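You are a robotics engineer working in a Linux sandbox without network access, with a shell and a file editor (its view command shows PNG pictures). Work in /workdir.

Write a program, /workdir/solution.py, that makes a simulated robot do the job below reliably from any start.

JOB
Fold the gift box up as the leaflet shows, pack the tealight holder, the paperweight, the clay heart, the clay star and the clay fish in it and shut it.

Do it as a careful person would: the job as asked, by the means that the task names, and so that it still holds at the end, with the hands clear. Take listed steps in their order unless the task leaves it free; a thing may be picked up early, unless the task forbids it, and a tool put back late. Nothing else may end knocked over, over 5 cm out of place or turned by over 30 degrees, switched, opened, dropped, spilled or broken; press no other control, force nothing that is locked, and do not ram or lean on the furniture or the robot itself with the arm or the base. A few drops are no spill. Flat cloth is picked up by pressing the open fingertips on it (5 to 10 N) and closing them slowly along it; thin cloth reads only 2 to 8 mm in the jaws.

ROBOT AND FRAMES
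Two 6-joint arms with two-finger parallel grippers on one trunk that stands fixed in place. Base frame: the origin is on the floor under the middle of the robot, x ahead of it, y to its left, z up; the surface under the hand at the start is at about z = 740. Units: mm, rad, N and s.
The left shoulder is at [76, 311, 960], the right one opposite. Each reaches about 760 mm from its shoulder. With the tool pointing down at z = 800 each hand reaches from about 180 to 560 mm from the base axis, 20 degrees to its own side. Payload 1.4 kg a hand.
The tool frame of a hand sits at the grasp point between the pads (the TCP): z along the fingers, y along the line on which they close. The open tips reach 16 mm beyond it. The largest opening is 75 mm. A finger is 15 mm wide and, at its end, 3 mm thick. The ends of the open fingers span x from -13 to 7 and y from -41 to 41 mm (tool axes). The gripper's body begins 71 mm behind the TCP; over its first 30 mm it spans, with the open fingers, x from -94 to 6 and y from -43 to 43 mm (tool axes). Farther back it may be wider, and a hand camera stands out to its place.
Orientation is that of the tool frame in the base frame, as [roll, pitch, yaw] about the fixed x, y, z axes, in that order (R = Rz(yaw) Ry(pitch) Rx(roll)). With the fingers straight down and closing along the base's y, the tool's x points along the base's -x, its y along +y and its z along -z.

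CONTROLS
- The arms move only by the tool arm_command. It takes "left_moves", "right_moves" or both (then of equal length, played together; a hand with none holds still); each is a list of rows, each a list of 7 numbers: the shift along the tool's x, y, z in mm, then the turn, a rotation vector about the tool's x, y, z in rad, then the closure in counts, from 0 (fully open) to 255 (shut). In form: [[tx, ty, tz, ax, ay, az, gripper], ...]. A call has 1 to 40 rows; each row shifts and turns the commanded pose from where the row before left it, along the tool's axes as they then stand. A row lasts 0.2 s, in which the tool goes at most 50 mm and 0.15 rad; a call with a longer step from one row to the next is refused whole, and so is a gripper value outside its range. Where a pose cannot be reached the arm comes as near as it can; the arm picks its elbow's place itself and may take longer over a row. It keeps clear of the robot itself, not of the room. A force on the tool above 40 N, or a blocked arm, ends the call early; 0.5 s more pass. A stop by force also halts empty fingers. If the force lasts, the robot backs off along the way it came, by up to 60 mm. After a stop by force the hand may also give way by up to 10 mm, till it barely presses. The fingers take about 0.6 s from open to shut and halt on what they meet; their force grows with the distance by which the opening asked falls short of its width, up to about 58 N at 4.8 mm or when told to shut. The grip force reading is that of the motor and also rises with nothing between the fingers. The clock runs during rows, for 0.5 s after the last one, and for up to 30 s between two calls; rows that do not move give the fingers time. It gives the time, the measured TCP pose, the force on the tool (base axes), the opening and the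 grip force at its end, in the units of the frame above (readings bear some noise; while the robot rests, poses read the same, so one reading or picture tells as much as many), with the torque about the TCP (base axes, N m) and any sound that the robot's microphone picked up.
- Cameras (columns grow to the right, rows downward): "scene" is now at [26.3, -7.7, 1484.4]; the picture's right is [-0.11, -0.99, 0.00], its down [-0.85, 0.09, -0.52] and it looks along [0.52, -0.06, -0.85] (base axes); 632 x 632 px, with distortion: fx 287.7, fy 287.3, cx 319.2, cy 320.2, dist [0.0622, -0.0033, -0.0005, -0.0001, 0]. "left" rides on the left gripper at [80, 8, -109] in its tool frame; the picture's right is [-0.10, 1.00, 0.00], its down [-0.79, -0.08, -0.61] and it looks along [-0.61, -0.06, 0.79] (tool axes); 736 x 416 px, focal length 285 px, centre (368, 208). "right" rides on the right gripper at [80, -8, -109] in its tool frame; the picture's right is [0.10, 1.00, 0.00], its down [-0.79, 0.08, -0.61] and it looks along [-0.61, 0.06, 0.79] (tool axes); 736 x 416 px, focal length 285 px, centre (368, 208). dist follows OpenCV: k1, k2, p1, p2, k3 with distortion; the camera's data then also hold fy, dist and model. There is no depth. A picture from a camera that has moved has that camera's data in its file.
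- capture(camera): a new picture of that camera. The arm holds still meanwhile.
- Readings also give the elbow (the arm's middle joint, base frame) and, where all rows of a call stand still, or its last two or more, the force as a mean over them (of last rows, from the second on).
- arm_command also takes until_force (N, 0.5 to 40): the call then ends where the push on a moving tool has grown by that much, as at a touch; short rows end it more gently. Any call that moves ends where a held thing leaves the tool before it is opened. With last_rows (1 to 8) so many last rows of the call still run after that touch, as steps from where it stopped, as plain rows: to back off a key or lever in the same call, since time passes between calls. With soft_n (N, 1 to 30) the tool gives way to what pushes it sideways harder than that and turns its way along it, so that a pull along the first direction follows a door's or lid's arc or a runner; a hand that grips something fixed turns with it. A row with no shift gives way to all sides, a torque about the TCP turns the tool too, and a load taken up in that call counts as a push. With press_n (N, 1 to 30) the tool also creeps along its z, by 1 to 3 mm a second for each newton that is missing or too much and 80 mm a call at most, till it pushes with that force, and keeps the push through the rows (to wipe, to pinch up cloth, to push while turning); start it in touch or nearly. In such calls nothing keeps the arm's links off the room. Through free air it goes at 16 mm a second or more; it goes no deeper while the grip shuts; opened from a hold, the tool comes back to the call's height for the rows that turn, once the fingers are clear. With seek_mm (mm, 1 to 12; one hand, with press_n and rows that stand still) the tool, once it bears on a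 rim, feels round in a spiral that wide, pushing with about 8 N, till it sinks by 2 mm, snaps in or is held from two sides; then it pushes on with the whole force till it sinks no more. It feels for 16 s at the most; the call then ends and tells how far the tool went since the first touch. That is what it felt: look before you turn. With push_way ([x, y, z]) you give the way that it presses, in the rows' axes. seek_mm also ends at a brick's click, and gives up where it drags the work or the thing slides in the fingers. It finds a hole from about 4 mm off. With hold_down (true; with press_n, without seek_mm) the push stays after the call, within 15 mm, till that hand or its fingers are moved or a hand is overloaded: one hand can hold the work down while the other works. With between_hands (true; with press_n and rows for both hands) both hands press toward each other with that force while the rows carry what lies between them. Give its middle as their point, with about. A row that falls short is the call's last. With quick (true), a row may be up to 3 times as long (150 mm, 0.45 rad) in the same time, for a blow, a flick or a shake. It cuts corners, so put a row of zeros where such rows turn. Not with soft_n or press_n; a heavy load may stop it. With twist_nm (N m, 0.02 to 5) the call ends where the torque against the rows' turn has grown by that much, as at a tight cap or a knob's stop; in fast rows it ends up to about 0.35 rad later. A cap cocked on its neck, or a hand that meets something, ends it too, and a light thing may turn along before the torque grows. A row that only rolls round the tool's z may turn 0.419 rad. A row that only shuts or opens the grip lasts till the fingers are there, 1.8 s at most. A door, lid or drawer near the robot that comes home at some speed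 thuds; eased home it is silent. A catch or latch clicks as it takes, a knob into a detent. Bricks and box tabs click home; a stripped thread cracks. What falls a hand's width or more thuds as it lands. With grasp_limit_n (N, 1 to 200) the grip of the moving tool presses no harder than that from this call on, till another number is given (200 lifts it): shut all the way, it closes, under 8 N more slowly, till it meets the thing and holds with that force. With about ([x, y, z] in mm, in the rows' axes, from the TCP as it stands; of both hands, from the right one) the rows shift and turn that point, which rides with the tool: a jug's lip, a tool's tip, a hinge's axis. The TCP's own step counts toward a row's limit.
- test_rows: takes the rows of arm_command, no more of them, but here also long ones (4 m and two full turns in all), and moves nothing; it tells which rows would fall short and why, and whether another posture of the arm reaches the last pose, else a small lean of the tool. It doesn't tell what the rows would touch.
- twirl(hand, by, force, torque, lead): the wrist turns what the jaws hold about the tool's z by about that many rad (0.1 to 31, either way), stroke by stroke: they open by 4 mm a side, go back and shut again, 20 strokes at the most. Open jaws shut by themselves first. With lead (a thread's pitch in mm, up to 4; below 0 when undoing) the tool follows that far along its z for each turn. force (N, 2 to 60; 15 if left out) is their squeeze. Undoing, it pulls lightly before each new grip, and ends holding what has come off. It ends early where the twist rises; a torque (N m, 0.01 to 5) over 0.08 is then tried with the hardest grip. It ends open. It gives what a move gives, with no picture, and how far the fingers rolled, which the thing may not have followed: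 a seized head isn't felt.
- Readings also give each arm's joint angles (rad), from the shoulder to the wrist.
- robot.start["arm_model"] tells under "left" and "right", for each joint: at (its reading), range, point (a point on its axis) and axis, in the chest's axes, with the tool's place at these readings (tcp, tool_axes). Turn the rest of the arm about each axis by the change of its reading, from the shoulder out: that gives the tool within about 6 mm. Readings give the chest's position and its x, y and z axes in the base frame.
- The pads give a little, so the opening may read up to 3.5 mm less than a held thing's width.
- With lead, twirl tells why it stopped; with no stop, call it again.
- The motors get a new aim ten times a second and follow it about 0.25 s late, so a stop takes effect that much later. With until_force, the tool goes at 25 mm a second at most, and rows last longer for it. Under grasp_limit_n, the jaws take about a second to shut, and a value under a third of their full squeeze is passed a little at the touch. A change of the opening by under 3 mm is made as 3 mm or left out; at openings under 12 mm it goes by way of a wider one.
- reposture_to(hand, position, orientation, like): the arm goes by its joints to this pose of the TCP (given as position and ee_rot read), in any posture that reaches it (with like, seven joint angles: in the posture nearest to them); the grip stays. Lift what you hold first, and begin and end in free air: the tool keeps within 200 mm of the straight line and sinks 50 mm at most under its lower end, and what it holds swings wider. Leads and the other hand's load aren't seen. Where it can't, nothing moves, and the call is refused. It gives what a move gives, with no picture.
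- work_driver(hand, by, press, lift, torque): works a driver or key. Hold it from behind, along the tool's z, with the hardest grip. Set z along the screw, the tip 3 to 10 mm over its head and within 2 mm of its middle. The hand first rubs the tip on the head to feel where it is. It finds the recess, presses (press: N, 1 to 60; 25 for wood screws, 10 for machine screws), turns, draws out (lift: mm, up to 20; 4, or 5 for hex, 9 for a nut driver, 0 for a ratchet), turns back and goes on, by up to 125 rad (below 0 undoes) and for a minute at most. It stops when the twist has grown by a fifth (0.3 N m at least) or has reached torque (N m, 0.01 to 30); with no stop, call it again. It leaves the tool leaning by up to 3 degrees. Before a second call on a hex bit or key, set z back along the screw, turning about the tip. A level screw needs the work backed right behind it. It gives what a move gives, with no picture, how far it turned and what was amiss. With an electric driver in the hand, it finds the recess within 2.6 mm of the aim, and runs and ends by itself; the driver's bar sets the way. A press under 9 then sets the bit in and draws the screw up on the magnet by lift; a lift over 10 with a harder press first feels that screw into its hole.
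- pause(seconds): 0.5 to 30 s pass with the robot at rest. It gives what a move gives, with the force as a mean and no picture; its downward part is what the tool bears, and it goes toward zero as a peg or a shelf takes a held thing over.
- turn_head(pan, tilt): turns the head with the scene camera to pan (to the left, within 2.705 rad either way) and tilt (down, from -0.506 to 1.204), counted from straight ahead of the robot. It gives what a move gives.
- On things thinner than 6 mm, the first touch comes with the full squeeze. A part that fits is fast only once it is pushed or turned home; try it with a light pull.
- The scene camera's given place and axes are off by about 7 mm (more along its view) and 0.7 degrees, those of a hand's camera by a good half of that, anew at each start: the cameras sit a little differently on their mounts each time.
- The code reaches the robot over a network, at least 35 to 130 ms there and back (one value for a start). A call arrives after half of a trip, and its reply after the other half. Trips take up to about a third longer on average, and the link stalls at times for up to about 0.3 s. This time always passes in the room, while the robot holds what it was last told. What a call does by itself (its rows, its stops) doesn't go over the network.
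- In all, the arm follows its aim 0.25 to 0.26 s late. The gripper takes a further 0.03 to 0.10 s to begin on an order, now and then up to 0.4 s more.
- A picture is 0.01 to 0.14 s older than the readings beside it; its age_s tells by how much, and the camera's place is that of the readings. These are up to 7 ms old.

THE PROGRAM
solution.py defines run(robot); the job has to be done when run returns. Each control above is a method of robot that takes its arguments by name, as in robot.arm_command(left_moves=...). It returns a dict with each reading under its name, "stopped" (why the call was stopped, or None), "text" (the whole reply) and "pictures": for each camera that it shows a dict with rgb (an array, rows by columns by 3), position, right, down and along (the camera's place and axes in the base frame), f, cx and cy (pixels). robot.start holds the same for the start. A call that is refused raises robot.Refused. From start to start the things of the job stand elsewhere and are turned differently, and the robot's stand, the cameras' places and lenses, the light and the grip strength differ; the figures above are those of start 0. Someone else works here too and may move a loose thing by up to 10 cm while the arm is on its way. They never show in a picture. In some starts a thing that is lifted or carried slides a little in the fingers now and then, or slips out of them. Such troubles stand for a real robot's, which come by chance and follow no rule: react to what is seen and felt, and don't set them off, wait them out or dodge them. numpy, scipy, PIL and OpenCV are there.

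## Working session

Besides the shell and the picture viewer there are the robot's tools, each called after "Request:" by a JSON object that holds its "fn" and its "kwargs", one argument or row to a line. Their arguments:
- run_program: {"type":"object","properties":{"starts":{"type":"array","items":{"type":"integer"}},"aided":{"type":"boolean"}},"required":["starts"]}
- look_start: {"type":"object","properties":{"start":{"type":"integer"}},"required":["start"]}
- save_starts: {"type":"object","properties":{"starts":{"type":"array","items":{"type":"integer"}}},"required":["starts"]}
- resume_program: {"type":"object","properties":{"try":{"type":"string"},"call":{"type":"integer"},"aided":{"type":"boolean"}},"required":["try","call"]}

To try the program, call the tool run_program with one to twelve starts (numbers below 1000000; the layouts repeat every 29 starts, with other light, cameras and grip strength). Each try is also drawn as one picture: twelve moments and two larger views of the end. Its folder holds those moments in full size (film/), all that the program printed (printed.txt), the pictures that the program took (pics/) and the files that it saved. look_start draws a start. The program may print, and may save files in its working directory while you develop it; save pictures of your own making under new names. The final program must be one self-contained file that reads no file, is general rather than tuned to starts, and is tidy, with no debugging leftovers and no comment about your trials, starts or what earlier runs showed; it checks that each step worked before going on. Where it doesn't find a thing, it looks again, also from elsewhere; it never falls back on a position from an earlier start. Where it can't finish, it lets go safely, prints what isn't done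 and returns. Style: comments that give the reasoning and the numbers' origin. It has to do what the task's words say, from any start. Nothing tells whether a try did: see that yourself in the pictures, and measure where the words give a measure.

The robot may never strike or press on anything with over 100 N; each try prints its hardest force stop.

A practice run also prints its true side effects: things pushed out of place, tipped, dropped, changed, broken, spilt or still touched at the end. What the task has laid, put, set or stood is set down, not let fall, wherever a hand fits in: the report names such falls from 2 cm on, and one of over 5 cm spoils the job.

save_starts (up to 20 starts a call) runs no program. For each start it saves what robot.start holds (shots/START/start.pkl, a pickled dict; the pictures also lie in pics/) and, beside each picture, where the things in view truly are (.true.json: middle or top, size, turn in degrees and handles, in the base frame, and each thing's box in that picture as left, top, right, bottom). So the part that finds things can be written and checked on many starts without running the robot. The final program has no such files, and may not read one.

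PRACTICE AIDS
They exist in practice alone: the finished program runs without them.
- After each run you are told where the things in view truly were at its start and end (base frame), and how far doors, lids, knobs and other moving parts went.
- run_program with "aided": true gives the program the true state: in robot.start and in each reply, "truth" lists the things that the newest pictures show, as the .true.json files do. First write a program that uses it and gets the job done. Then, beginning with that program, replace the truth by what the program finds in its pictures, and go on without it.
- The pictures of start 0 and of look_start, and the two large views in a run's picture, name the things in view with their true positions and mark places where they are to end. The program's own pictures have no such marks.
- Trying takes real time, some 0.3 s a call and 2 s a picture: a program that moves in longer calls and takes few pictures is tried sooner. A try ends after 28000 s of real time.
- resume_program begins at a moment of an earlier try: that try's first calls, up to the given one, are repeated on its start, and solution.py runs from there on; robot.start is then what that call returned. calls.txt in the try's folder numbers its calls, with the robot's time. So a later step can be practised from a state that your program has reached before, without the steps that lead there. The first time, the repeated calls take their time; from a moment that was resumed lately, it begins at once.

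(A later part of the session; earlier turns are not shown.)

```bash
cd /workdir && cat src/3station.py src/4pack.py
```

```text
# ------------------------------------------------- moving about and looking

def tip_of(axes, toward, opening):
    """The lowest corner (tool axes) of the fingertip that lies toward that direction."""
    x = np.interp(axes[2, 0], [-.05, .05], [TIP_FRONT, TIP_BACK])
    return np.array([x, np.sign(axes[:, 1] @ toward) * opening / 2, TIP_Z])


def raised(aim, height):
    return Aim(frame(origin=height * UP) @ aim.pose, aim.opening)


def as_balls(points, radius):
    return np.c_[points, np.full(len(points), radius)]


# One way to do a step: the mm that it has to spare, how well it is liked, the arm, and its lists of Aims.
Plan = namedtuple("Plan", "margin score arm parts")


class Station(Rig):
    """Knows where the table, the box and the items are, and takes the hands among them."""

    def __init__(self, robot):
        super().__init__(robot)
        self.box, self.table, self.scene_camera = np.eye(4), None, None
        self.angles = dict.fromkeys(PANELS, 0.0)
        self.items = {}
        self.parked = set()

    def put(self, axes, place, opening=0.0, toward=(0, 0, 0), force=(0, 0, 0)):
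        """The Aim that has one fingertip at a place, pushing with a force (all in the box frame)."""
        tip, turned = axes @ tip_of(axes, np.array(toward, float), opening), self.box[:3, :3]
        return Aim(self.box @ frame(axes, place - tip), opening, np.r_[turned @ force, turned @ np.cross(tip, force)])

    def card_balls(self):
        points = rims(self.angles)
        return as_balls(carry(self.box, points[points[:, 2] > 8]), 2)

    def margin(self, arm, aims):
        """The mm by which Aims keep clear of the arm's limits, of the robot's front and of the leaflet."""
        least, joints = np.inf, None
        for aim in aims:
            joints, miss = arm.solve(aim.pose, joints, aim.push)
            if miss > .5:
                return -10 - miss
            least = min(least, arm.room(joints), arm.room(joints + arm.wind_up(joints, aim.push)),
                        self.table.off_leaflet(arm.balls(joints, aim.opening)))
        return least

    def rate(self, arm, parts, dislike=0.0):
        """A Plan from lists of Aims. More than 20 mm to spare is no better than 20."""
        margin = self.margin(arm, [aim for part in parts for aim in part[:-1:3] + part[-1:]])
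        return Plan(margin, min(margin, 20) - dislike, arm, parts)

    def swept(self, arm, aims):
        balls, joints = [], None
        for aim in aims:
            joints = arm.solve(aim.pose, joints)[0]
            balls.append(arm.balls(joints, aim.opening))
        return np.vstack(balls)

    def route(self, arm, goal, loaded=False):
        """Rows to an Aim by way of the joints, which never meet a limit so. The shoulder lifts the hand
        and its load over the items (20 mm high) and over the card that stands."""
        self.parked.discard(arm)
        first, last, card = arm.aim_joints, arm.solve(goal.pose)[0], self.card_balls()
        path = np.linspace(first, last, int(np.abs(last - first).max() / .08) + 2)
        load = np.array([(x, y, 8) for x in (-22, 22) for y in (-18, 18)] if loaded else np.zeros((0, 3)))

        def lifted(joints, lift):
            return np.clip(joints + [0, -lift, 0, lift, 0, 0], *(arm.limits + [.03, -.03]).T)

        def clear(joints):
            balls = np.vstack([arm.balls(joints, max(goal.opening, arm.opening)), as_balls(carry(arm.true_pose(joints), load), 9)])
            return (balls[:, 2] - balls[:, 3]).min() > TABLE + 28 and apart(balls, card) > 15

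        def in_reach(joints):
            """Draws the hand back from the leaflet, or takes it out from the robot's front, by the elbow."""
            for _ in range(12):
                way = int(self.table is not None and self.table.off_leaflet(arm.balls(joints, OPEN)) < 8) - int(arm.room(joints) < 2.5)
                if way == 0:
                    break
                joints = np.clip(joints + way * np.array([0, -.03, .05, -.02, 0, 0]), *(arm.limits + [.03, -.03]).T)
            return joints

        path = [first] + [in_reach(joints) for joints in path[1:-1]] + [last]
        lifts = maximum_filter1d([next((lift for lift in np.arange(0, .7, .025) if clear(lifted(joints, lift))), .7)
                                  for joints in path], 5)
        poses = [arm.true_pose(lifted(joints, lift)) for joints, lift in zip(path, lifts)]
        return self.track(arm, [Aim(poses[0])] + [Aim(pose, goal.opening) for pose in poses[1:] + [goal.pose]], 25 if loaded else 35)

    def travel(self, arm, goal, loaded=False):
        """Takes a hand through free air to an Aim."""
        self.play({arm: self.route(arm, goal, loaded)}, carrying=loaded)
        note(self, "hover", arm, goal)  # DEV

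    def travel_together(self, goals, **options):
        """Takes the hands to their Aims. Where their ways come close, one sets off later."""
        routes = {arm: self.route(arm, goal) for arm, goal in goals.items()}
        if len(routes) == 2:
            first, second = ([self.swept(arm, [aim]) for aim in route] for arm, route in routes.items())
            room, rows = np.array([[apart(a, b) for b in second] for a in first]), np.arange(-60, 60)
            delay = max(range(-len(second), len(first)), key=lambda delay: -abs(delay) / 4 + min(
                25, room[np.clip(rows, 0, len(first) - 1), np.clip(rows - delay, 0, len(second) - 1)].min()))
            routes = {arm: route[:1] * wait + route for (arm, route), wait in zip(routes.items(), (-delay, delay))}
        self.play(routes, **options)

    @staticmethod
    def rest(arm):
        """Up and out to the side, clear of the box and of the scene camera's view."""
        return frame(stance(180 + 30 * arm.side), [290, 500 * arm.side, TABLE + 200])

    def park(self, *arms):
        arms = [arm for arm in arms or self.arms.values() if arm not in self.parked]
        if arms:
            self.travel_together({arm: Aim(self.rest(arm), arm.opening) for arm in arms}, grasp_limit_n=200)
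            self.parked.update(arms)

    def let_go(self, arm):
        """Eases a push off, then lifts the hand."""
        self.move(arm, [raised(Aim(arm.aim), height) for height in (4, 34)], 14)

    def retreat(self):
        """After a trouble: the hands open a little, back out along their fingers and go to rest.
        There they are given their poses anew, since rows only tell changes."""
        for arm in self.arms.values():
            opening = min(OPEN, arm.gap + 16) if arm.squeeze > 2 and arm.opening > 0 or 1 < arm.gap > arm.opening + 1 else arm.opening
            back = Aim(arm.pose @ frame(origin=[0, 0, -12]), opening)
            for aims in [] if arm in self.parked else [[Aim(arm.pose, opening)] * 4 + [back], None]:
                try:
                    self.move(arm, aims, 12) if aims else self.park(arm)
                except Trouble as trouble:
                    print(f"While the {arm.name} hand backed out: {trouble}")
        for arm in self.arms.values():
            joints = arm.solve(self.rest(arm))[0]
            pose = arm.chain(joints)[0]
            try:
                self.take(self.robot.reposture_to(hand=arm.name, position=pose[:3, 3].tolist(), like=np.insert(joints, 2, 0).tolist(),
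                                                  orientation=Rotation.from_matrix(pose[:3, :3]).as_euler("xyz").tolist()))
            except self.robot.Refused as refusal:
                print(f"The {arm.name} hand cannot go to rest: {refusal}")
                continue
            arm.command, arm.aim, arm.aim_joints, arm.push = pose, self.rest(arm), joints, np.zeros(6)
            self.parked.add(arm)

    def survey(self):
        """Finds the flat blank. The head then stays as it is, so the scene camera's pose stays known."""
        self.park()
        for pan, tilt in ((0, 1.0), (0, .85), (.25, 1.0), (-.25, 1.0)):
            self.take(self.robot.turn_head(pan=pan, tilt=tilt))
            view = View(self.picture("scene"))
            found = find_blank(view)
            if found:
                self.box, self.scene_camera = found
                view.camera = self.scene_camera
                self.table = Table(view, self.box)
                self.spot_items(view)
                return
        raise Trouble("the flat blank is not in sight")

    def on_floor(self, point):
        return np.all(np.abs(carry(inv(self.box), point)[:2]) < [SIDE_X, WALL_Y])

    def find(self, view, name, near=None):
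        """An item on the table or on the box's floor; with `near`, within 130 mm of that place."""
        def allowed(middle):
            return self.table.inside(middle) > -15 and self.table.off_leaflet(as_balls([middle], 0)) > -15 \
                and (near is None or norm((middle - near)[:2]) < 130)

        item = find_item(view, name, allowed)
        x, y, _ = carry(inv(self.box), item.middle) if item else (999, 0, 0)
        return find_item(view, name, allowed, TABLE + CARD) if abs(x) < SIDE_X and LID_END < y < WALL_Y else item

    def spot_items(self, view):
        self.items = {name: item for name in ITEMS if (item := self.find(view, name))}

    def look(self, guesses=({},)):
        """Parks the hands and finds the box, the folds that the guesses name, and the items."""
        self.park()
        view = View(self.picture("scene"), self.scene_camera)
        for _ in range(3):
            before, tracker = self.box, Tracker(view, self.box)
            self.box, angles = tracker.fit(self.box, self.angles, guesses)
            if norm((self.box - before)[:3, 3]) < 30:
                break
        self.angles = angles
        self.spot_items(view)
        seen(self, list(guesses[0]), tracker.misfit(self.box, angles))  # DEV

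    def box_moved(self):
        """Someone may have moved the box while the hands were on their way."""
        misfit = Tracker(View(self.picture("scene"), self.scene_camera), self.box).misfit(self.box, self.angles)
        if misfit > .02: log("   misfit", round(misfit, 3))  # DEV
        return misfit > .07

    def check_box(self):
        if self.box_moved():
            raise Trouble("the box is no longer where it was")

    def viewpoints(self, arm):
        """Poses over the blank that differ as much as they can in the joints, in the order of a short tour."""
        s, poses, joints = arm.side, [], []
        for facing in np.arange(180 - 120, 180 + 121, 30):
            for lean_x, lean_y in ((0, 0), (-25, 0), (0, 30 * s), (-20, 38 * s), (10, 15 * s), (-10, -15 * s)):
                for target, height in (((-30, 60 * s - 40), 110), ((30, 130 * s - 70), 90), ((20, -30), 140)):
                    axes = self.box[:3, :3] @ stance(facing, lean_x, lean_y)
                    # The target lies a little beyond the fingertips in the picture.
                    sight, camera = axes @ [-.42, 0, .91], axes @ arm.given_mount[:3, 3]
                    spot = carry(self.box, [*target, 0])
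                    pose = frame(axes, spot + sight * (height + camera[2]) / sight[2] - camera)
                    if sight[2] < -.6 and self.margin(arm, [Aim(pose, OPEN)]) > 22:
                        poses.append(pose)
                        joints.append(arm.solve(pose)[0])
        joints = np.array(joints) * [2, 2, 1.5, 1.5, 2, .8]
        chosen = [int(norm(joints - joints.mean(0), axis=1).argmin())]
        while len(chosen) < 10:
            chosen.append(int(norm(joints[:, None] - joints[chosen], axis=2).min(1).argmax()))
        tour = [chosen.pop(0)]
        while chosen:
            tour.append(chosen.pop(int(norm(joints[chosen] - joints[tour[-1]], axis=1).argmin())))
        return [poses[i] for i in tour]

    def calibrate(self, arm):
        """The readings are off by degrees, but the blank's outline tells the hand camera's true pose."""
        sightings, views = [], []
        for pose in self.viewpoints(arm):
            self.travel(arm, Aim(pose, OPEN))
            view = View(self.picture(arm.name))
            guess = inv(self.box) @ arm.pose @ arm.mount
            camera, weight, count, scatter = search_outline(view, guess, 9 if len(sightings) < 1 else 4.5)
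            log(arm.name, count, round(scatter, 2), (camera[:3, 3] - guess[:3, 3]).round(1))  # DEV
            views.append(view)
            if count >= 70 and scatter < .35:
                sightings.append(Sighting(arm, self.box @ camera, weight))
                fit_arm(arm, sightings)
        misses = fit_arm(arm, sightings, views[0], finger_edges(views, arm.given_mount, OPEN))
        log(misses.round(1), np.degrees(arm.fix[:6]).round(1), arm.fix[6:9].round(1), arm.fix[12:15].round(1))  # DEV
        self.park(arm)
        if np.sum(misses < 3) < 5:
            raise Trouble(f"the {arm.name} hand's camera does not make out the blank")


# ------------------------------------------------------------------ the items

# Places on the box's floor. They keep within 79 mm of the middle across, for the lid's wings,
# and leave a lane at the front for the finger that holds the box down.
SLOTS = {"clay fish": (0, -33), "tealight holder": (-51, -42), "paperweight": (50, -42),
         "clay heart": (-50, 30), "clay star": (50, 30)}
GRIP = 20.0          # N; the items weigh about 1 N


def width_of(item, facing):
    """The ends (mm from its middle) of what the pads meet of an item when the tool's x has that azimuth."""
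    along, across = (item.footprint @ about("z", facing)[:2, :2]).T
    across = across[np.abs(along) < 9]
    return across.min() - 1, across.max() + 1


def fits(x, y, spare=0):
    """Whether points on the box's floor leave room for the lid's wings and flap, and for the back ears."""
    return np.abs(x).max() < 85 - spare and -78 + spare < y.min() and y.max() < 73 - spare


def item_balls(item):
    return as_balls(item.middle + np.c_[item.footprint[::9], np.full(len(item.footprint[::9]), 13)], 3)


class Packer(Station):
    def obstacles(self, name=None):
        return np.vstack([self.card_balls(), *(item_balls(item) for other, item in self.items.items() if other != name)])

    def grasps(self, name, arms):
        """Plans to take an item, best first. The jaws hold surest where it is narrowest; the hand leans,
        about the line on which they close, only to reach far."""
        item, plans, obstacles = self.items[name], [], self.obstacles(name)
        ends = {facing: width_of(item, facing) for facing in range(0, 360, 12)}
        narrowest = min(b - a for a, b in ends.values())
        for arm in arms:
            for facing, (a, b) in ends.items():
                for lean in (0, -15, 18, 35, 48) if b - a < 64 else ():
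                    axes = about("z", facing) @ stance(0, lean)
                    # The fingers reach 5 mm past the item's middle and keep 3 mm off what it lies on.
                    middle = item.middle + about("z", facing) @ [0, (a + b) / 2, 8.5 + abs(lean) / 16]
                    grasp = Aim(frame(axes, middle - axes @ [0, 0, TIP_Z - 5]), min(OPEN, b - a + 18))
                    joints, miss = arm.solve(grasp.pose)
                    if miss < .5:
                        balls = arm.balls(joints, grasp.opening)
                        margin = min(self.margin(arm, [grasp, raised(grasp, 50)]), apart(balls, obstacles) + 10)
                        dislike = .8 * max(0, b - a - narrowest - 2) + .2 * abs(lean) + abs(joints[5])
                        plans.append(Plan(margin, min(margin, 18) - dislike, arm, (grasp, b - a)))
        return sorted((plan for plan in plans if plan.margin > 3), key=lambda plan: -plan.score)

    def placing(self, name, plan, place):
        """The best Aim that sets a held item down at a place, turned about the upright; or None."""
        item, arm, (grasp, width), obstacles = self.items[name], plan.arm, plan.parts, self.obstacles(name)
        roll, options = arm.solve(grasp.pose)[0][5], []
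        for degrees in range(0, 360, 10):
            motion = frame(about("z", degrees), place) @ frame(origin=-item.middle)
            aim, body = Aim(motion @ grasp.pose, min(OPEN, width + 9)), item_balls(item)
            body[:, :3] = carry(motion, body[:, :3])
            x, y, _ = carry(inv(self.box), body[:, :3]).T
            # The fish has to lie along the box, as it is longer than its slot is wide.
            if apart(body, obstacles) < -3 or self.on_floor(place) and (not fits(x, y, 3) or name == "clay fish" and np.ptp(x) > 38):
                continue
            joints, miss = arm.solve(aim.pose)
            margin = miss < .5 and min(self.margin(arm, [aim, raised(aim, 60)]), apart(arm.balls(joints, aim.opening), obstacles) + 10)
            if margin > 3:
                options.append((min(margin, 14) - abs(joints[5] - roll) - (name == "clay fish") * np.ptp(x) / 3, degrees, aim))
        return max(options)[2] if options else None

    def slots(self, name):
        """Places in the box: the item's own and, should that be taken, the free ones next to it."""
        others = self.obstacles(name)
        spots = sorted(product(range(-54, 55, 6), range(-42, 43, 6)), key=lambda spot: norm(np.subtract(spot, SLOTS[name])))
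        places = [carry(self.box, [*spot, CARD]) for spot in [SLOTS[name]] + spots]
        reach = 13 if name == "clay fish" else np.sqrt(ITEMS[name][1] / np.pi)
        places = [place for place in places if apart(as_balls([place + 13 * UP], reach), others) > -1]
        return places[:1] + places[4:40:7]

    def free_places(self, name, arm, outline):
        """The best place on the table in easy reach, off the outline and off the other things."""
        others = np.array([item.middle for other, item in self.items.items() if other != name] + [np.zeros(3)])
        places = [np.array([x, y * arm.side, TABLE]) for x in range(270, 560, 15) for y in range(200, 580, 15)]
        places = [place for place in places if self.table.inside(place) > 50 and cdist([place], others).min() > 80
                  and self.table.off_leaflet(as_balls([place], 0)) > 100
                  and cv2.pointPolygonTest(outline, tuple(place[:2]), True) < -75]
        return sorted(places, key=lambda place: norm(place[:2] - [380, 380 * arm.side]) + .3 * norm(place - self.items[name].middle))[:1]

    def plan_move(self, name, plans, outline, boxed):
        """One of the grasps and where it leads: into the box if that is asked and can be done, else to a free place."""
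        good = [plan for plan in plans[:12] if plan.score > plans[0].score - 8]
        options = list(product(self.slots(name), good)) if boxed else []
        for place, plan in options + [(place, plan) for plan in plans[:14:2] for place in self.free_places(name, plan.arm, outline)]:
            aim = self.placing(name, plan, place)
            if aim:
                return plan, aim
        raise Trouble(f"there is no way to move the {name}")

    def rake(self, name):
        """Presses on an item that is too far away to be grasped, and draws it toward the nearer arm.
        A shut hand on its side can lean farther than an open one, and so reaches farther."""
        item, obstacles, plans = self.items[name], self.obstacles(name), []
        arm = self.left if item.middle[1] > 0 else self.right
        outward = np.degrees(np.arctan2(*(item.middle - arm.points[0])[1::-1]))
        for swing, facing, lean in product((0, -25, 25), (90, 270), (40, 50, 60)):
            axes, back = about("z", outward) @ stance(facing, -lean), -about("z", outward + swing)[:, 0]
            aims = [Aim(frame(axes, item.middle + ITEMS[name][0] * UP + way * back - axes @ TIP), 0) for way in (3, 30, 60, 85)]
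            pull = [pushing(aims[0], -5 * UP)] + [pushing(aim, 2 * back - 5 * UP) for aim in aims[1:]]
            plan = self.rate(arm, [[raised(aims[0], 35), aims[0]], pull], lean / 5 + abs(swing) / 10)
            room = apart(as_balls([item.middle + 13 * UP + way * back for way in (40, 60, 85)], 25), obstacles)
            plans.append(plan._replace(score=plan.score + min(0, room, apart(self.swept(arm, aims), obstacles))))
        margin, _, _, (near, pull) = max(plans, key=lambda plan: plan.score)
        log("  rake", name, item.middle, margin, near[0].pose[:3, 2])  # DEV
        if margin < 3:
            raise Trouble(f"the {name} is out of reach")
        self.travel(arm, near[0])
        self.move(arm, near[1:] + pull, 7)
        note(self, "raked", arm, pull[-1])  # DEV
        self.let_go(arm)

    def shift(self, name, outline, boxed=False):
        """Takes an item into the box, or off the outline. The hand's camera checks it from just above."""
        plans = self.grasps(name, self.arms.values())
        if not plans or plans[0].margin < 8 and norm((self.items[name].middle - plans[0].arm.points[0])[:2]) > 600:
            return self.rake(name)
        plan, place = self.plan_move(name, plans, outline, boxed)
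        arm = plan.arm
        for attempt in range(5):
            hover = raised(plan.parts[0], 45)._replace(opening=OPEN)
            self.travel(arm, hover)
            before = self.items[name].middle
            item = self.find(View(self.picture(arm.name), arm.pose @ arm.mount), name, before)
            if item is None:
                raise Trouble(f"the {name} is no longer where it was")
            self.items[name] = item
            plan, place = self.plan_move(name, self.grasps(name, [arm]), outline, boxed)
            log("  item", name, arm.name, item.middle, (item.middle - before), round(len(item.footprint) * 2.25 / ITEMS[name][1], 2), round(plan.parts[1]), round(plan.margin), plan.parts[0].pose[:3, 2], true_item(self, name))  # DEV
            way = inv(hover.pose) @ raised(plan.parts[0], 45).pose
            if norm(way[:3, 3]) < 15 and norm(turn_of(way)) < .5 or attempt > 1 and norm(item.middle - before) < 4:
                break
        grasp, width = plan.parts
        self.travel(arm, raised(grasp, 45))
        self.move(arm, [raised(grasp, 22), grasp], 9)
        self.play({arm: [grasp._replace(opening=0)] * 5}, grasp_limit_n=GRIP)
        log("  held", arm.gap, arm.squeeze, arm.miss(grasp))  # DEV
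        if not width - 14 < arm.gap < width + 8:
            self.move(arm, [grasp] * 4 + [raised(grasp, 45)], 12)
            raise Trouble(f"the jaws did not get the {name}")
        try:
            self.move(arm, raised(grasp, 30)._replace(opening=0), 10, carrying=True)
            for _ in range(3):
                self.bring(arm, place)
                if not (boxed and self.box_moved()):
                    break
                self.travel(arm, Aim(self.rest(arm), 0), loaded=True)
                self.parked.add(arm)
                self.look()
                self.items[name] = item
                place = self.plan_move(name, [plan], self.outline(self.box), boxed)[1]
            self.set_down(arm, place)
        except Trouble:
            # An item that is still held goes back to where it was, so that it does not fall.
            if arm.opening == 0 and arm.gap > 10:
                self.bring(arm, grasp)
                self.set_down(arm, grasp)
            raise

    def bring(self, arm, place):
        self.travel(arm, raised(place, 62 if self.on_floor(place.pose[:3, 3]) else 30)._replace(opening=0), loaded=True)
        if arm.gap < 10:
            raise Trouble("the item has slipped out of the jaws")

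    def set_down(self, arm, place):
        """A light push makes sure that the item stands before the jaws open."""
        down, place = pushing(place._replace(opening=0), -2 * UP), place._replace(opening=min(OPEN, arm.gap + 11))
        self.move(arm, [raised(down, 20), down], 8, carrying=True)
        log("  down", arm.gap, arm.miss(place))  # DEV
        self.move(arm, [place] * 5 + [raised(place, 25), raised(place, 60)], 12)

    def search(self, name):
        """Looks for an item that the scene camera does not show, with the hands' cameras."""
        for arm in (self.right, self.left):
            for x, y in ((330, 440), (450, 420), (480, 200), (330, 180), (400, 0)):
                aim = Aim(frame(stance(180, -15), [x, y * arm.side, TABLE + 170]), OPEN)
                if self.margin(arm, [aim]) > 3:
                    self.travel(arm, aim)
                    item = self.find(View(self.picture(arm.name), arm.pose @ arm.mount), name)
                    if item:
                        self.items[name] = item
                        return
            self.park(arm)
        raise Trouble(f"the {name} is not in sight")

    def outline(self, *poses):
        """The part of the table that the blank covers at these poses."""
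        return cv2.convexHull(np.vstack([carry(pose, rims(self.angles))[:, :2] for pose in poses]).astype(np.float32))

    def clear_table(self, *poses):
        """Moves the items away that lie within a finger's room of the blank at these poses."""
        for _ in range(9):
            outline = self.outline(self.box, *poses)
            near = [name for name, item in self.items.items()
                    if cv2.pointPolygonTest(outline, tuple(item.middle[:2]), True) > -52 and not self.on_floor(item.middle)]
            if not near:
                return
            self.attempt(lambda: self.shift(near[0], outline))
        raise Trouble("the items could not be got out of the way")

    def attempt(self, action, guesses=({},)):
        """Does something and looks at what came of it."""
        try:
            action()
            self.park()
        except Trouble as trouble:
            print(f"Trouble: {trouble}")
            log("TROUBLE", trouble)  # DEV
            self.retreat()
        self.look(guesses)

    def packed(self, name):
        return name in self.items and fits(*carry(inv(self.box), item_balls(self.items[name])[:, :3]).T[:2])

    def pack(self, name):
        def action():
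            if name not in self.items:
                self.search(name)
            if not self.packed(name):
                self.shift(name, self.outline(self.box), boxed=True)

        for _ in range(6):
            if self.packed(name):
                return
            self.attempt(action)
        if not self.packed(name):
            raise Trouble(f"the {name} is not in the box")
```

```bash
cd /workdir && cat src/5fold.py
```

```text
# ------------------------------------------------------------------ the folds

# A crease that has given takes about this moment (N mm) to fold on, and springs back to
# six tenths of the angle at which it was held. So a wall that is to stand goes to 150 degrees.
MOMENT = 190.0
HOLD = 21.0          # N on the card; with the joints' friction, much more would read as an overload
MIDWAY = 10.0        # the y at which both hands reach their ears
FLOOR_SPOTS = [(0, -45), (-30, -45), (30, -45)]
FRONT = np.array([0, 1.0, 0])
LID = -LID_END - TOP_Y


def landing(aim):
    """Aims that touch down before they press; a hand that arrives with its full push would strike."""
    return [aim._replace(push=aim.push * newtons / norm(aim.push[:3])) for newtons in (0, 0, .7, 1.5, 3)] + [aim]


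class Folder(Packer):
    def press_plan(self, arm, spots, force, others, poses=()):
        """A Plan to press the card down at one of the spots (best first) with the shut fingers, in the stance that
        keeps farthest from the balls `others`; with `poses`, also when the box has slid to those."""
        things, best = self.obstacles(), Plan(-99, -99, arm, None)
        for (rank, spot), facing, (lean_x, lean_y) in product(enumerate(spots), (180, 150, 210, 120, 240), (
                (0, 10), (0, 25), (0, 35), (-18, 20), (18, 20), (-15, 33), (-30, 10))):
            aim = self.put(stance(facing, lean_x, lean_y * arm.side), np.r_[spot, CARD], force=-force * UP)
            aims = [aim] + [self.slid(aim, pose) for pose in poses]
            joints = arm.solve(aim.pose)[0]
            lead, balls = arm.wind_up(joints, aim.push), arm.balls(joints, 0)
            # A wrist that is wound up far makes the fingertip wander.
            dislike = 25 * np.abs(lead[3:]).sum() + rank
            # The robot keeps its own arms apart by their aims, which lead the hands.
            margin = min(30, apart(balls, others), apart(arm.balls(joints + lead, 0), others), 3 * apart(balls, things),
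                         3 * (balls[:, 2] - balls[:, 3] - TABLE + 10).min(), *(3 * self.table.inside(carry(a.pose, TIP)) - 20 for a in aims))
            if margin - dislike > best.score:
                margin = min(margin, 2 * self.margin(arm, aims))
                best = max(best, Plan(margin, margin - dislike, arm, aim), key=lambda plan: plan.score)
        return best

    def slid(self, aim, pose):
        motion = pose @ inv(self.box)
        return Aim(motion @ aim.pose, aim.opening, (aim.push.reshape(2, 3) @ motion[:3, :3].T).ravel())

    def press(self, arm, aim):
        self.move(arm, landing(aim), 9)

    def slide(self, goal):
        """Slides the blank to a pose. The fingertips grip the card only a little better than the table does,
        so they turn it only when they press far apart: on its very ends, as long as those lie flat."""
        self.clear_table(goal)
        start, holds, others = self.box, {}, np.zeros((0, 4))
        for arm, end, flat, folded in ((self.right, "flap", -320, -235), (self.left, "top", 168, 30)):
            y = folded if end in self.pinched or self.angles[end] + self.angles[PANELS[end].parent] > 10 else flat
            margin, _, _, holds[arm] = self.press_plan(arm, [(x, y) for x in (0, -30, 30, 60)], 12, others, [goal])
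            if margin < 2:
                raise Trouble(f"the {arm.name} hand has no room to slide the box")
            others = self.swept(arm, [holds[arm]])
        self.travel_together({arm: raised(aim, 10) for arm, aim in holds.items()})
        self.check_box()
        self.play({arm: self.track(arm, landing(aim), 9) for arm, aim in holds.items()})
        ways = {arm: self.slid(aim, goal).pose[:3, 3] - aim.pose[:3, 3] for arm, aim in holds.items()}
        # The table's friction takes about 5 N of each hand.
        pulls = {arm: way * min(1 / 3, 5 / (norm(way) + 1e-9)) for arm, way in ways.items()}
        shares = np.linspace(0, 1, int(max(map(norm, ways.values())) / 7) + 3)
        self.play({arm: [pushing(self.slid(aim, between(start, goal, share)), pulls[arm]) for share in shares] for arm, aim in holds.items()})
        holds, self.box = {arm: self.slid(aim, goal) for arm, aim in holds.items()}, goal
        for _ in range(3):
            for arm in holds if _ == 2 else (): note(self, "slid", arm, holds[arm], pulls[arm])  # DEV
            pulls = {arm: arm.make_up(pulls[arm], aim, 8, np.diag([1, 1, 0])) for arm, aim in holds.items()}
            self.play({arm: self.track(arm, pushing(aim, pulls[arm]), 5) for arm, aim in holds.items()})
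        self.play({arm: self.track(arm, Aim(arm.pose, 0, aim.push), 9) for arm, aim in holds.items()})
        for arm in holds:
            self.let_go(arm)

    def choose(self, planner, spots=(), force=HOLD):
        """The planner's best Plan, and the Plan by which the other hand presses on one of the spots meanwhile."""
        plans = [max(planner(), key=lambda plan: plan.score - 100 * (plan.margin < 3))]
        if spots and plans[0].margin >= 3:
            _, _, arm, parts = plans[0]
            plans.append(self.press_plan(self.left if arm is self.right else self.right, spots, force, self.swept(arm, sum(parts, []))))
        return min(plan.margin for plan in plans), plans

    def place_for(self, places, *task):
        """The first of the places (x, y) at which a task has 11 mm to spare, or else the best; and its margin."""
        here, options = self.box, [(-99, 0, self.box)]
        for x, y in places:
            self.box = on_table(x, y, 0)
            if self.table.inside([x, y]) > 45 and self.table.off_leaflet(as_balls(carry(self.box, rims(self.angles)), 0)) > 3:
                options.append((self.choose(*task)[0], -len(options), self.box))
                if options[-1][0] >= 11:
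                    break
        self.box = here
        return max(options)[::-2]

    def centre(self):
        """Slides the blank square and midway between the arms. It lies as near as its near side allows,
        because its far side is at the end of their reach."""
        goal = self.place_for([(x, MIDWAY) for x in range(367, 500, 5)], lambda: self.pinch_plans("near side", -4))[0]
        for _ in range(3):
            if np.abs(carry(inv(goal) @ self.box, OUTLINE) - OUTLINE).max() < 10:
                return
            self.attempt(lambda: self.slide(goal))

    def begin(self, *task):
        """Brings the working hand to the start of a task, and has the other hand hold the card down.
        Where the hands have little room, the box is first slid to a better place."""
        for slides in range(4):
            self.clear_table()
            margin, (plan, *holds) = self.choose(*task)
            log("  plan", plan.arm.name, round(plan.margin, 1), round(plan.score, 1), plan.parts[0][0].pose[:3, 2], *[(round(h.margin), h.parts and carry(inv(self.box) @ h.parts.pose, TIP)) for h in holds])  # DEV
            if margin >= (7 if slides < 2 else 3) or slides == 3:
                break
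            goal, better = self.place_for([(self.box[0, 3] + way * dx, MIDWAY + dy) for dy in (0, -35, 35)
                                           for dx in (0, 12, 24, 36, 50, 65, 80) for way in (-1, 1)][1:], *task)
            if better < max(3, margin + 3):
                break
            self.attempt(lambda: self.slide(goal))
        if margin < 3:
            raise Trouble("the hands have no room for the next fold")
        self.travel_together({plan.arm: plan.parts[0][0], **{hold.arm: raised(hold.parts, 10) for hold in holds}})
        self.check_box()
        for hold in holds:
            self.press(hold.arm, hold.parts)
            note(self, "hold", hold.arm, hold.parts, hold.arm.force)  # DEV
        return plan.arm, self.left if plan.arm is self.right else self.right, plan.parts

    # A flat panel offers nothing to get under. One finger stands just inside its crease, the other nips
    # its edge, and the hand tips over the standing finger. That leaves the edge some millimetres up.

    def pinch_plans(self, name, level):
        hinge, out = PANELS[name].hinge * [1, 1, 0], PANELS[name].out
        spindle, inset = np.cross(out, UP), 5
        # The wall top and the inner wall are pinched together, at the tab; they share the bend, so they tip farther.
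        # Elsewhere the arm pushes inward, too: that adds to the nip and spares the standing finger's hold on the card.
        nip, top, inward = (58 + inset, 28, 0) if name == "top" else (length_of(name) + inset, 22, 6)
        for arm in self.arms.values():
            for along, axes, dislike in self.pinch_stances(name, arm):
                anchor = hinge + along * np.abs(spindle) - inset * out + CARD * UP

                def aim(tilt, opening, press=0, closing=None, push=0):
                    aim = self.put(turn(np.radians(tilt) * spindle) @ axes, anchor, opening, -out, -press * UP - push * out)
                    return aim if closing is None else aim._replace(opening=closing)

                wide = nip + 8
                plan = self.rate(arm, [
                    [raised(aim(level, wide), 10), aim(level, wide), aim(level, wide, 26)],
                    [aim(level, max(gap, nip), 26, gap) for gap in (nip + 4, nip, nip - 4, *[nip - 14] * 4)],
                    [aim(level, nip, 26, nip - 14, push) for push in np.linspace(0, inward, 5)]
                    + [aim(tilt, nip, 26, nip - 14, inward) for tilt in np.arange(level, top, 1.5)],
                    [aim(top, wide, 24)] * 2 + [aim(tilt, wide, 20) for tilt in np.linspace(top, level, 6)]], dislike)
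                # The standing finger needs the table under it.
                yield plan._replace(margin=min(plan.margin, self.table.inside(carry(self.box, anchor)) - 5))

    def pinch_stances(self, name, arm):
        if name in ("top", "flap"):
            own = (name == "top") == (arm is self.left)
            return [(-46 if name == "top" else 0, stance(180, lean), abs(lean) / 4) for lean in (0, -12, 12) if own]
        if "wing" in name and arm is self.left:
            return []
        return [(along * arm.side, stance(180 - 90 * arm.side, 0, lean * arm.side), (abs(lean) + abs(along) / 4) / 4 + (arm is self.right))
                for lean, along in (((0, 0), (10, 45), (20, 0), (20, 45), (-15, 45), (-25, 45)) if "side" in name else ((0, 0), (10, 0), (20, 0), (-15, 0)))]

    def pinch(self, name, level):
        arm, _, (stand, nip, tip, back) = self.begin(lambda: self.pinch_plans(name, level))
        self.press(arm, stand[-1])
        self.play({arm: nip}, grasp_limit_n=14)
        note(self, "nip", arm, nip[-1])  # DEV
        held = arm.gap > nip[-1].opening + 6
        if held:
            self.play({arm: tip})
            held = arm.squeeze > 3
            note(self, "tipped", arm, tip[-1])  # DEV
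            self.wait(4)
            self.play({arm: back})
        else:
            self.play({arm: stand[-1:] * 3})
        self.move(arm, stand[1], 12)
        self.let_go(arm)
        if not held:
            raise Trouble(f"the edge of the {name} slipped out of the pinch")
        self.pinched.add(name)

    def arc_plans(self, name, angle):
        """A finger's flat inner face gets under the raised edge and folds the panel over.
        The finger must not overhang the panel, or it would press the edge down."""
        panel, length = PANELS[name], length_of(name)
        out, rest = panel.out, max(self.angles[name], 8)
        if "side" in name:
            arm, hinge = self.left, panel.hinge + [0, 20, 0]
            stances = [(stance(90, outward * out[0], lean), abs(outward - 4) / 3 + abs(lean - 22) / 3)
                       for outward in (4, 0, 10) for lean in (22, 12, 30)]
        elif "wing" in name:
            arm, hinge = self.right, panel.hinge + [0, 15, 0]
            stances = [(stance(270, outward * out[0], lean), abs(outward - 4) / 2 + abs(lean + 28) / 3)
                       for outward in (4, 1) for lean in (-28, -18, -8)]
        else:
            arm, hinge = self.right, panel.hinge
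            stances = [(stance(180, lean_x, -5), abs(lean_x) / 3) for lean_x in (0, -15, 12)]
        for axes, dislike in stances:
            def aim(x, z, opening, push=(0, 0, 0)):
                return self.put(axes, hinge + x * out + z * UP, opening, out, push)

            lift, fold, radius = [aim(length + 7, 25, OPEN), aim(length + 7, 0, OPEN)], [], length - 13
            bite = min(length * np.sin(np.radians(rest)), 11)
            lift.append(aim(length * np.cos(np.radians(rest)), 0, OPEN, -3 * out))
            for a in np.radians(np.arange(rest, 42, 5)):
                lift.append(aim(length * np.cos(a), length * np.sin(a) - bite, OPEN, -7 * out))
            for a in np.r_[np.arange(max(52, rest + 10), angle - 5, 12), angle]:
                c, s = np.cos(np.radians(a)), np.sin(np.radians(a))
                force, opening = np.interp(a, [50, 90, 150], [6, 5.5, 8]), np.interp(a, [40, 80], [OPEN, 34])
                if a < 90:
                    fold.append(aim(length * c + s, length * s - 14, opening, force * (.5 * c * UP - out)))
                else:
                    fold.append(aim(radius * c + s, radius * s - c, opening, force * (c * UP - s * out)))
            end = length * np.cos(np.radians(.55 * angle)) + 10
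            yield self.rate(arm, [lift, fold, [aim(min(-12, end - 26), length - 8, 34), aim(end, length - 5, 34), aim(end, length + 25, 34)]], dislike)

    def arc(self, name, angle, dwell, spots):
        arm, holder, (lift, fold, leave) = self.begin(lambda: self.arc_plans(name, angle), spots)
        self.pinched.discard(name)
        self.move(arm, lift[1:], 10)
        self.steer(arm, fold, 3.5, self.box[:3, :3] @ np.cross(PANELS[name].out, UP))
        if "side" in name:
            # The ears meet the walls and stop a side at 140 degrees; a firmer push bends them aside.
            self.move(arm, fold[-1]._replace(push=1.5 * fold[-1].push), 5)
        self.wait(dwell)
        note(self, "dwelt", arm, fold[-1])  # DEV
        self.move(arm, leave, 14)
        self.let_go(holder)

    def lift_edge(self, name):
        """Pinches a panel unless its edge is up. Each new try holds the nipping finger lower."""
        loose = ("top", "inner") if name == "top" else (name,)
        for level in (-4, -5, -6, -4.5, -6.5, -5.5):
            if name in self.pinched or sum(self.angles[panel] for panel in loose) > 25:
                return
            self.attempt(lambda: self.pinch(name, level))
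        if name not in self.pinched:
            raise Trouble(f"the edge of the {name} does not come up")

    def achieve(self, goal, done, action, guesses, edge=None):
        """Repeats an action until the picture shows its goal."""
        for attempt in range(5):
            if edge:
                self.lift_edge(edge)
            self.attempt(lambda: action(attempt), guesses)
            if done(attempt):
                return
        raise Trouble(f"could not {goal}")

    def fold_up(self, name, angle, enough):
        """Folds a side, a wing or the flap. The other hand holds the card in line with the push."""
        inward = -PANELS[name].out[0]
        spots = [(0, -160)] if name == "flap" else [(inward * x, -210) for x in (20, 35, 50)] if "wing" in name \
            else [(inward * x, y) for x in (25, 40, 60) for y in (-20, -40)]
        self.achieve(f"fold the {name} up", lambda attempt: self.angles[name] > enough - 2 * attempt,
                     lambda attempt: self.arc(name, angle, (14 if "side" in name else 5) + 4 * attempt, spots),
                     [{name: a} for a in range(0, 111, 5)], name)

    def ear_plans(self, arm, ear, angle):
        """The jaws take an ear flat and the hand rolls about its crease."""
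        panel, rest, start = PANELS[ear], self.angles[PANELS[ear].parent], self.angles[ear]
        upright = panel_pose(ear, {ear: 0, panel.parent: 90})[:3, :3]
        for facing, lean in ((0, 22), (0, 10), (180, 0), (180, -15)):
            grip = stance(90 * panel.out[1] + facing, 0, lean * panel.out[1])

            def aim(a, opening, side=85, twist=None):
                axes = panel_pose(ear, {ear: a if twist is None else twist, panel.parent: 85})[:3, :3] @ upright.T @ grip
                tip = carry(panel_pose(ear, {ear: a, panel.parent: side}), panel.hinge + 38 * panel.out + 2 * PANELS[panel.parent].out)
                return Aim(self.box @ frame(axes, tip - axes @ TIP), opening)

            # Coming in already turned ahead saves the wrist some of its roll.
            for ahead in (0, 15, 30):
                astride = aim(start, 50, rest, start + ahead)
                take = [raised(astride, 45), astride, aim(start, 25, (rest + 85) / 2, start + ahead), aim(start + ahead, 0)]
                roll = [aim(a, 0) for a in np.linspace(start + ahead, angle, 13)]
                leave = [aim(a, 0) for a in np.linspace(angle, 90, 4)] + [aim(88, 30), aim(88, 30, rest), raised(aim(88, 30, rest), 45)]
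                yield self.rate(arm, [take, roll, leave], .15 * ahead)

    def fold_ear(self, ear):
        """An ear that stays out would stand edge-on against its wall as that rises."""
        front = "front" in ear

        def action(attempt):
            arm, holder, (take, roll, leave) = self.begin(
                lambda: self.ear_plans(self.left if front else self.right, ear, 148 + 4 * attempt if front else 162),
                [(0, -200), (0, -160)] if front else [(0, 112), (0, 70)])
            self.move(arm, take[1:] + take[-1:] * 4, 12, grasp_limit_n=30)
            self.move(arm, roll, 10)
            self.wait(5 + 3 * attempt)
            note(self, "dwelt", arm, roll[-1])  # DEV
            self.move(arm, leave, 12)
            self.let_go(holder)

        side = PANELS[ear].parent
        self.achieve(f"fold the {ear} in", lambda attempt: self.angles[ear] > (68 if front else 76) - 2 * attempt, action,
                     [{ear: a, side: self.angles[side]} for a in range(-15, 111, 5)])

    # The double front wall: its top crease is folded over while the wall still lies flat, the wall is
    # hoisted by the inner wall that then stands, and one hand rolls both in until the tabs click.

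    @staticmethod
    def inner_wall(angle, reach):
        return underside("inner", reach, -5, top=angle - min(angle / 2, 8), inner=min(angle / 2, 8))

    def prise_plans(self):
        """Of two creases so close together, one takes all the bend. A push along the card favours the inner one,
        so a slanting finger gets under the edge and lifts it squarely."""
        length, finger = length_of("inner"), about("x", -45)[:, 2]
        for lean_x in (0, -12, 12):
            def aim(place, push=(0, 0, 0)):
                return self.put(stance(180, 0, 45) @ about("y", lean_x), place, 28, FRONT, push)

            foot, lift = np.array([-5, INNER_EDGE, 2]), []
            under = [aim(foot + 10 * FRONT + 35 * UP), aim(foot + 8 * FRONT), aim(foot + 8 * FRONT, -3 * UP),
                     aim(foot - 10 * FRONT, -2 * FRONT - 3 * UP), aim(foot - 12 * FRONT, -2 * FRONT)]
            for angle in (22, 30, 38, 46, 56, 66, 76):
                # The edge rides on the finger's face until the card is as steep as that.
                point, onward, inward = self.inner_wall(angle, length)
                lift.append(aim(point - 16 * (finger if angle < 45 else onward), MOMENT / 45 * min(1, (angle - 10) / 20) * inward))
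            leave = [aim(self.inner_wall(angle, length - 16)[0]) for angle in (76, 55, 35)]
            yield self.rate(self.left, [under, lift, leave + [Aim(leave[-1].pose @ frame(origin=[0, 0, -35]), 28)]], abs(lean_x) / 3)

    def prise_top(self):
        arm, holder, (under, lift, leave) = self.begin(self.prise_plans, [(x, 108) for x in (-15, -5, -25)])
        self.pinched.discard("top")
        self.move(arm, under[1:], 10)
        note(self, "under", arm, under[-1])  # DEV
        self.steer(arm, lift, 3, self.box[:3, 0])
        self.wait(3)
        self.move(arm, leave, 14)
        self.let_go(holder)

    def crease_plans(self):
        length, rest = length_of("inner"), self.angles["top"] + self.angles["inner"]
        for lean_x in (0, -15, 12):
            def aim(place, push=(0, 0, 0)):
                return self.put(stance(180, lean_x, 28), place + TIP_THICK * FRONT, force=push)

            fold, finger = [], about("x", -19)[:, 2]      # the finger's face is 9 degrees steeper than the hand
            for angle in np.linspace(min(rest, 50), 155, 9):
                point, onward, inward = self.inner_wall(angle, length)
                # While the card overhangs, a level push leaves the front wall lying.
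                way = inward if angle > 90 else unit(inward - FRONT)
                fold.append(aim(point - 15 * (finger if angle < 71 else onward), MOMENT / (length - 15 * (angle > 71)) * np.clip((angle - rest) / 35, 0, 1) * way))
            behind = Aim(frame(origin=12 * self.box[:3, 1]) @ fold[0].pose, 0)
            leave = [aim(self.inner_wall(a, length - 15)[0]) for a in np.linspace(155, 70, 4)] + [aim(self.inner_wall(70, length + 25)[0] + 5 * FRONT)]
            yield self.rate(self.left, [[raised(behind, 30), behind], fold, leave], abs(lean_x) / 3)

    def crease_top(self):
        arm, holder, (behind, fold, leave) = self.begin(self.crease_plans, FLOOR_SPOTS)
        self.move(arm, behind[1], 12)
        self.steer(arm, fold, 3.5, self.box[:3, 0])
        self.wait(4)
        note(self, "dwelt", arm, fold[-1])  # DEV
        self.move(arm, leave, 14)
        self.let_go(holder)

    def hoist_plans(self):
        for lean_x in (0, -15, 12):
            def aim(front, slope, opening, push=0):
                pose = panel_pose("inner", {"front": front, "top": slope - front - 10, "inner": 10})
                axes = about("x", slope - 90) @ stance(180, lean_x)
                tip = carry(pose, [-6, INNER_EDGE - 24, CARD / 2])
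                inward = self.box[:3, :3] @ underside("front", 0, front=front)[2]
                return Aim(self.box @ frame(axes, tip - axes @ TIP), opening, np.r_[push * inward, 0, 0, 0])

            take = [raised(aim(0, 90, 60), 40), aim(0, 90, 60), aim(0, 90, 30)] + [aim(0, 90, 0)] * 4
            hoist = [aim(a, 90 + .6 * a, 0, 3.5) for a in np.linspace(8, 46, 5)]
            drop = [aim(25, 115, 0), aim(25, 115, 40), aim(25, 115, 40), raised(aim(25, 115, 40), 40)]
            yield self.rate(self.left, [take, hoist, drop], abs(lean_x) / 3)

    def hoist_front(self):
        arm, holder, (take, hoist, drop) = self.begin(self.hoist_plans, FLOOR_SPOTS)
        self.move(arm, take[1:], 12, grasp_limit_n=30)
        self.move(arm, hoist, 8)
        self.wait(5)
        note(self, "dwelt", arm, hoist[-1])  # DEV
        self.move(arm, drop, 12)
        self.let_go(holder)

    def roll_plans(self):
        def aim(y, z, lean, opening, push=(0, 0, 0), press=0):
            """The outer fingertip at (y, z) pushes the wall; the inner one presses the inner wall down."""
            axes = stance(180, 0, lean)
            aim = self.put(axes, np.array([-6, y, z]), opening, FRONT, push)
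            return aim._replace(push=aim.push + self.put(axes, 0, opening, -FRONT, -press * UP).push)

        rise = []
        for angle in (30, 45, 62, 76, 88):
            # The wall's edge first rides on the finger's face; from 62 degrees on the fingertip pushes.
            reach = 51 if angle < 62 else 35
            point, _, inward = underside("front", reach, front=angle)
            point = point - (angle < 62) * 16 * about("x", -28)[:, 2]
            rise.append(aim(point[1], point[2], 28, OPEN, np.interp(angle, [30, 55], [60, 170]) / reach * inward))
        # The jaws close over the inner wall's end, come upright and go down; low down they snap the tabs home.
        roll = [aim(88, z, lean, opening, -push * FRONT, press) for z, lean, opening, push, press in (
            (36, 40, OPEN, 4, 0), (36, 40, 48, 4, 0), (36, 30, 48, 3.5, 1), (36, 21, 48, 2, 4), (36, 11, 44, 1, 5.5),
            (32, 2, 42, 1.5, 5), (25, 0, 38, 1, 7), (16, 0, 33, 1, 7), (6, 0, 33, 1, 6), (6, 0, 33, 2, 2))]
        snap = [aim(88, 6, 0, max(gap, 10), -2 * FRONT)._replace(opening=gap) for gap in (28, 24, 20, 16, 12, 8, 0) for _ in range(3)]
        leave = [Aim(snap[-1].pose, 35)] * 4 + [raised(Aim(snap[-1].pose, opening), height) for opening, height in ((35, 30), (60, 80))]
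        yield self.rate(self.left, [[aim(165, 70, 28, OPEN), aim(148, 7, 28, OPEN)], rise, roll, snap, leave])

    def roll_front(self):
        arm, holder, (under, rise, roll, snap, leave) = self.begin(self.roll_plans, FLOOR_SPOTS)
        self.move(arm, under[1:], 14)
        self.steer(arm, rise, 2.5, self.box[:3, 0])
        self.steer(arm, roll, 4, self.box[:3, 0], 5)
        self.move(arm, snap, 5)
        note(self, "snap", arm, snap[-1])  # DEV
        self.move(arm, leave, 12)
        self.let_go(holder)

    def fold_front(self):
        def latched():
            return self.angles["front"] > 76 and self.angles["top"] + self.angles["inner"] > 135

        loose = [{"front": front, "top": top, "inner": inner} for front in (0, 12, 24, 36, 50, 62) for top in (0, 20, 35, 50, 65, 80, 95)
                 for inner in (10, 45)[:1 + (top > 60)]] + [{"front": 89.5, "top": 88, "inner": 91}]
        for _ in range(10):
            bent = self.angles["top"] + self.angles["inner"]
            if bent < 28:
                self.lift_edge("top")
            self.attempt(self.prise_top if bent < 28 else self.crease_top if bent < 70
                         else self.hoist_front if self.angles["front"] < 13 else self.roll_front, loose)
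            if latched():
                # The tabs square the box up.
                self.angles.update({name: 89.6 for name in PANELS if "side" in name or "front" in name}, top=88, inner=91)
                return
        raise Trouble("the front wall's tabs do not click home")
```

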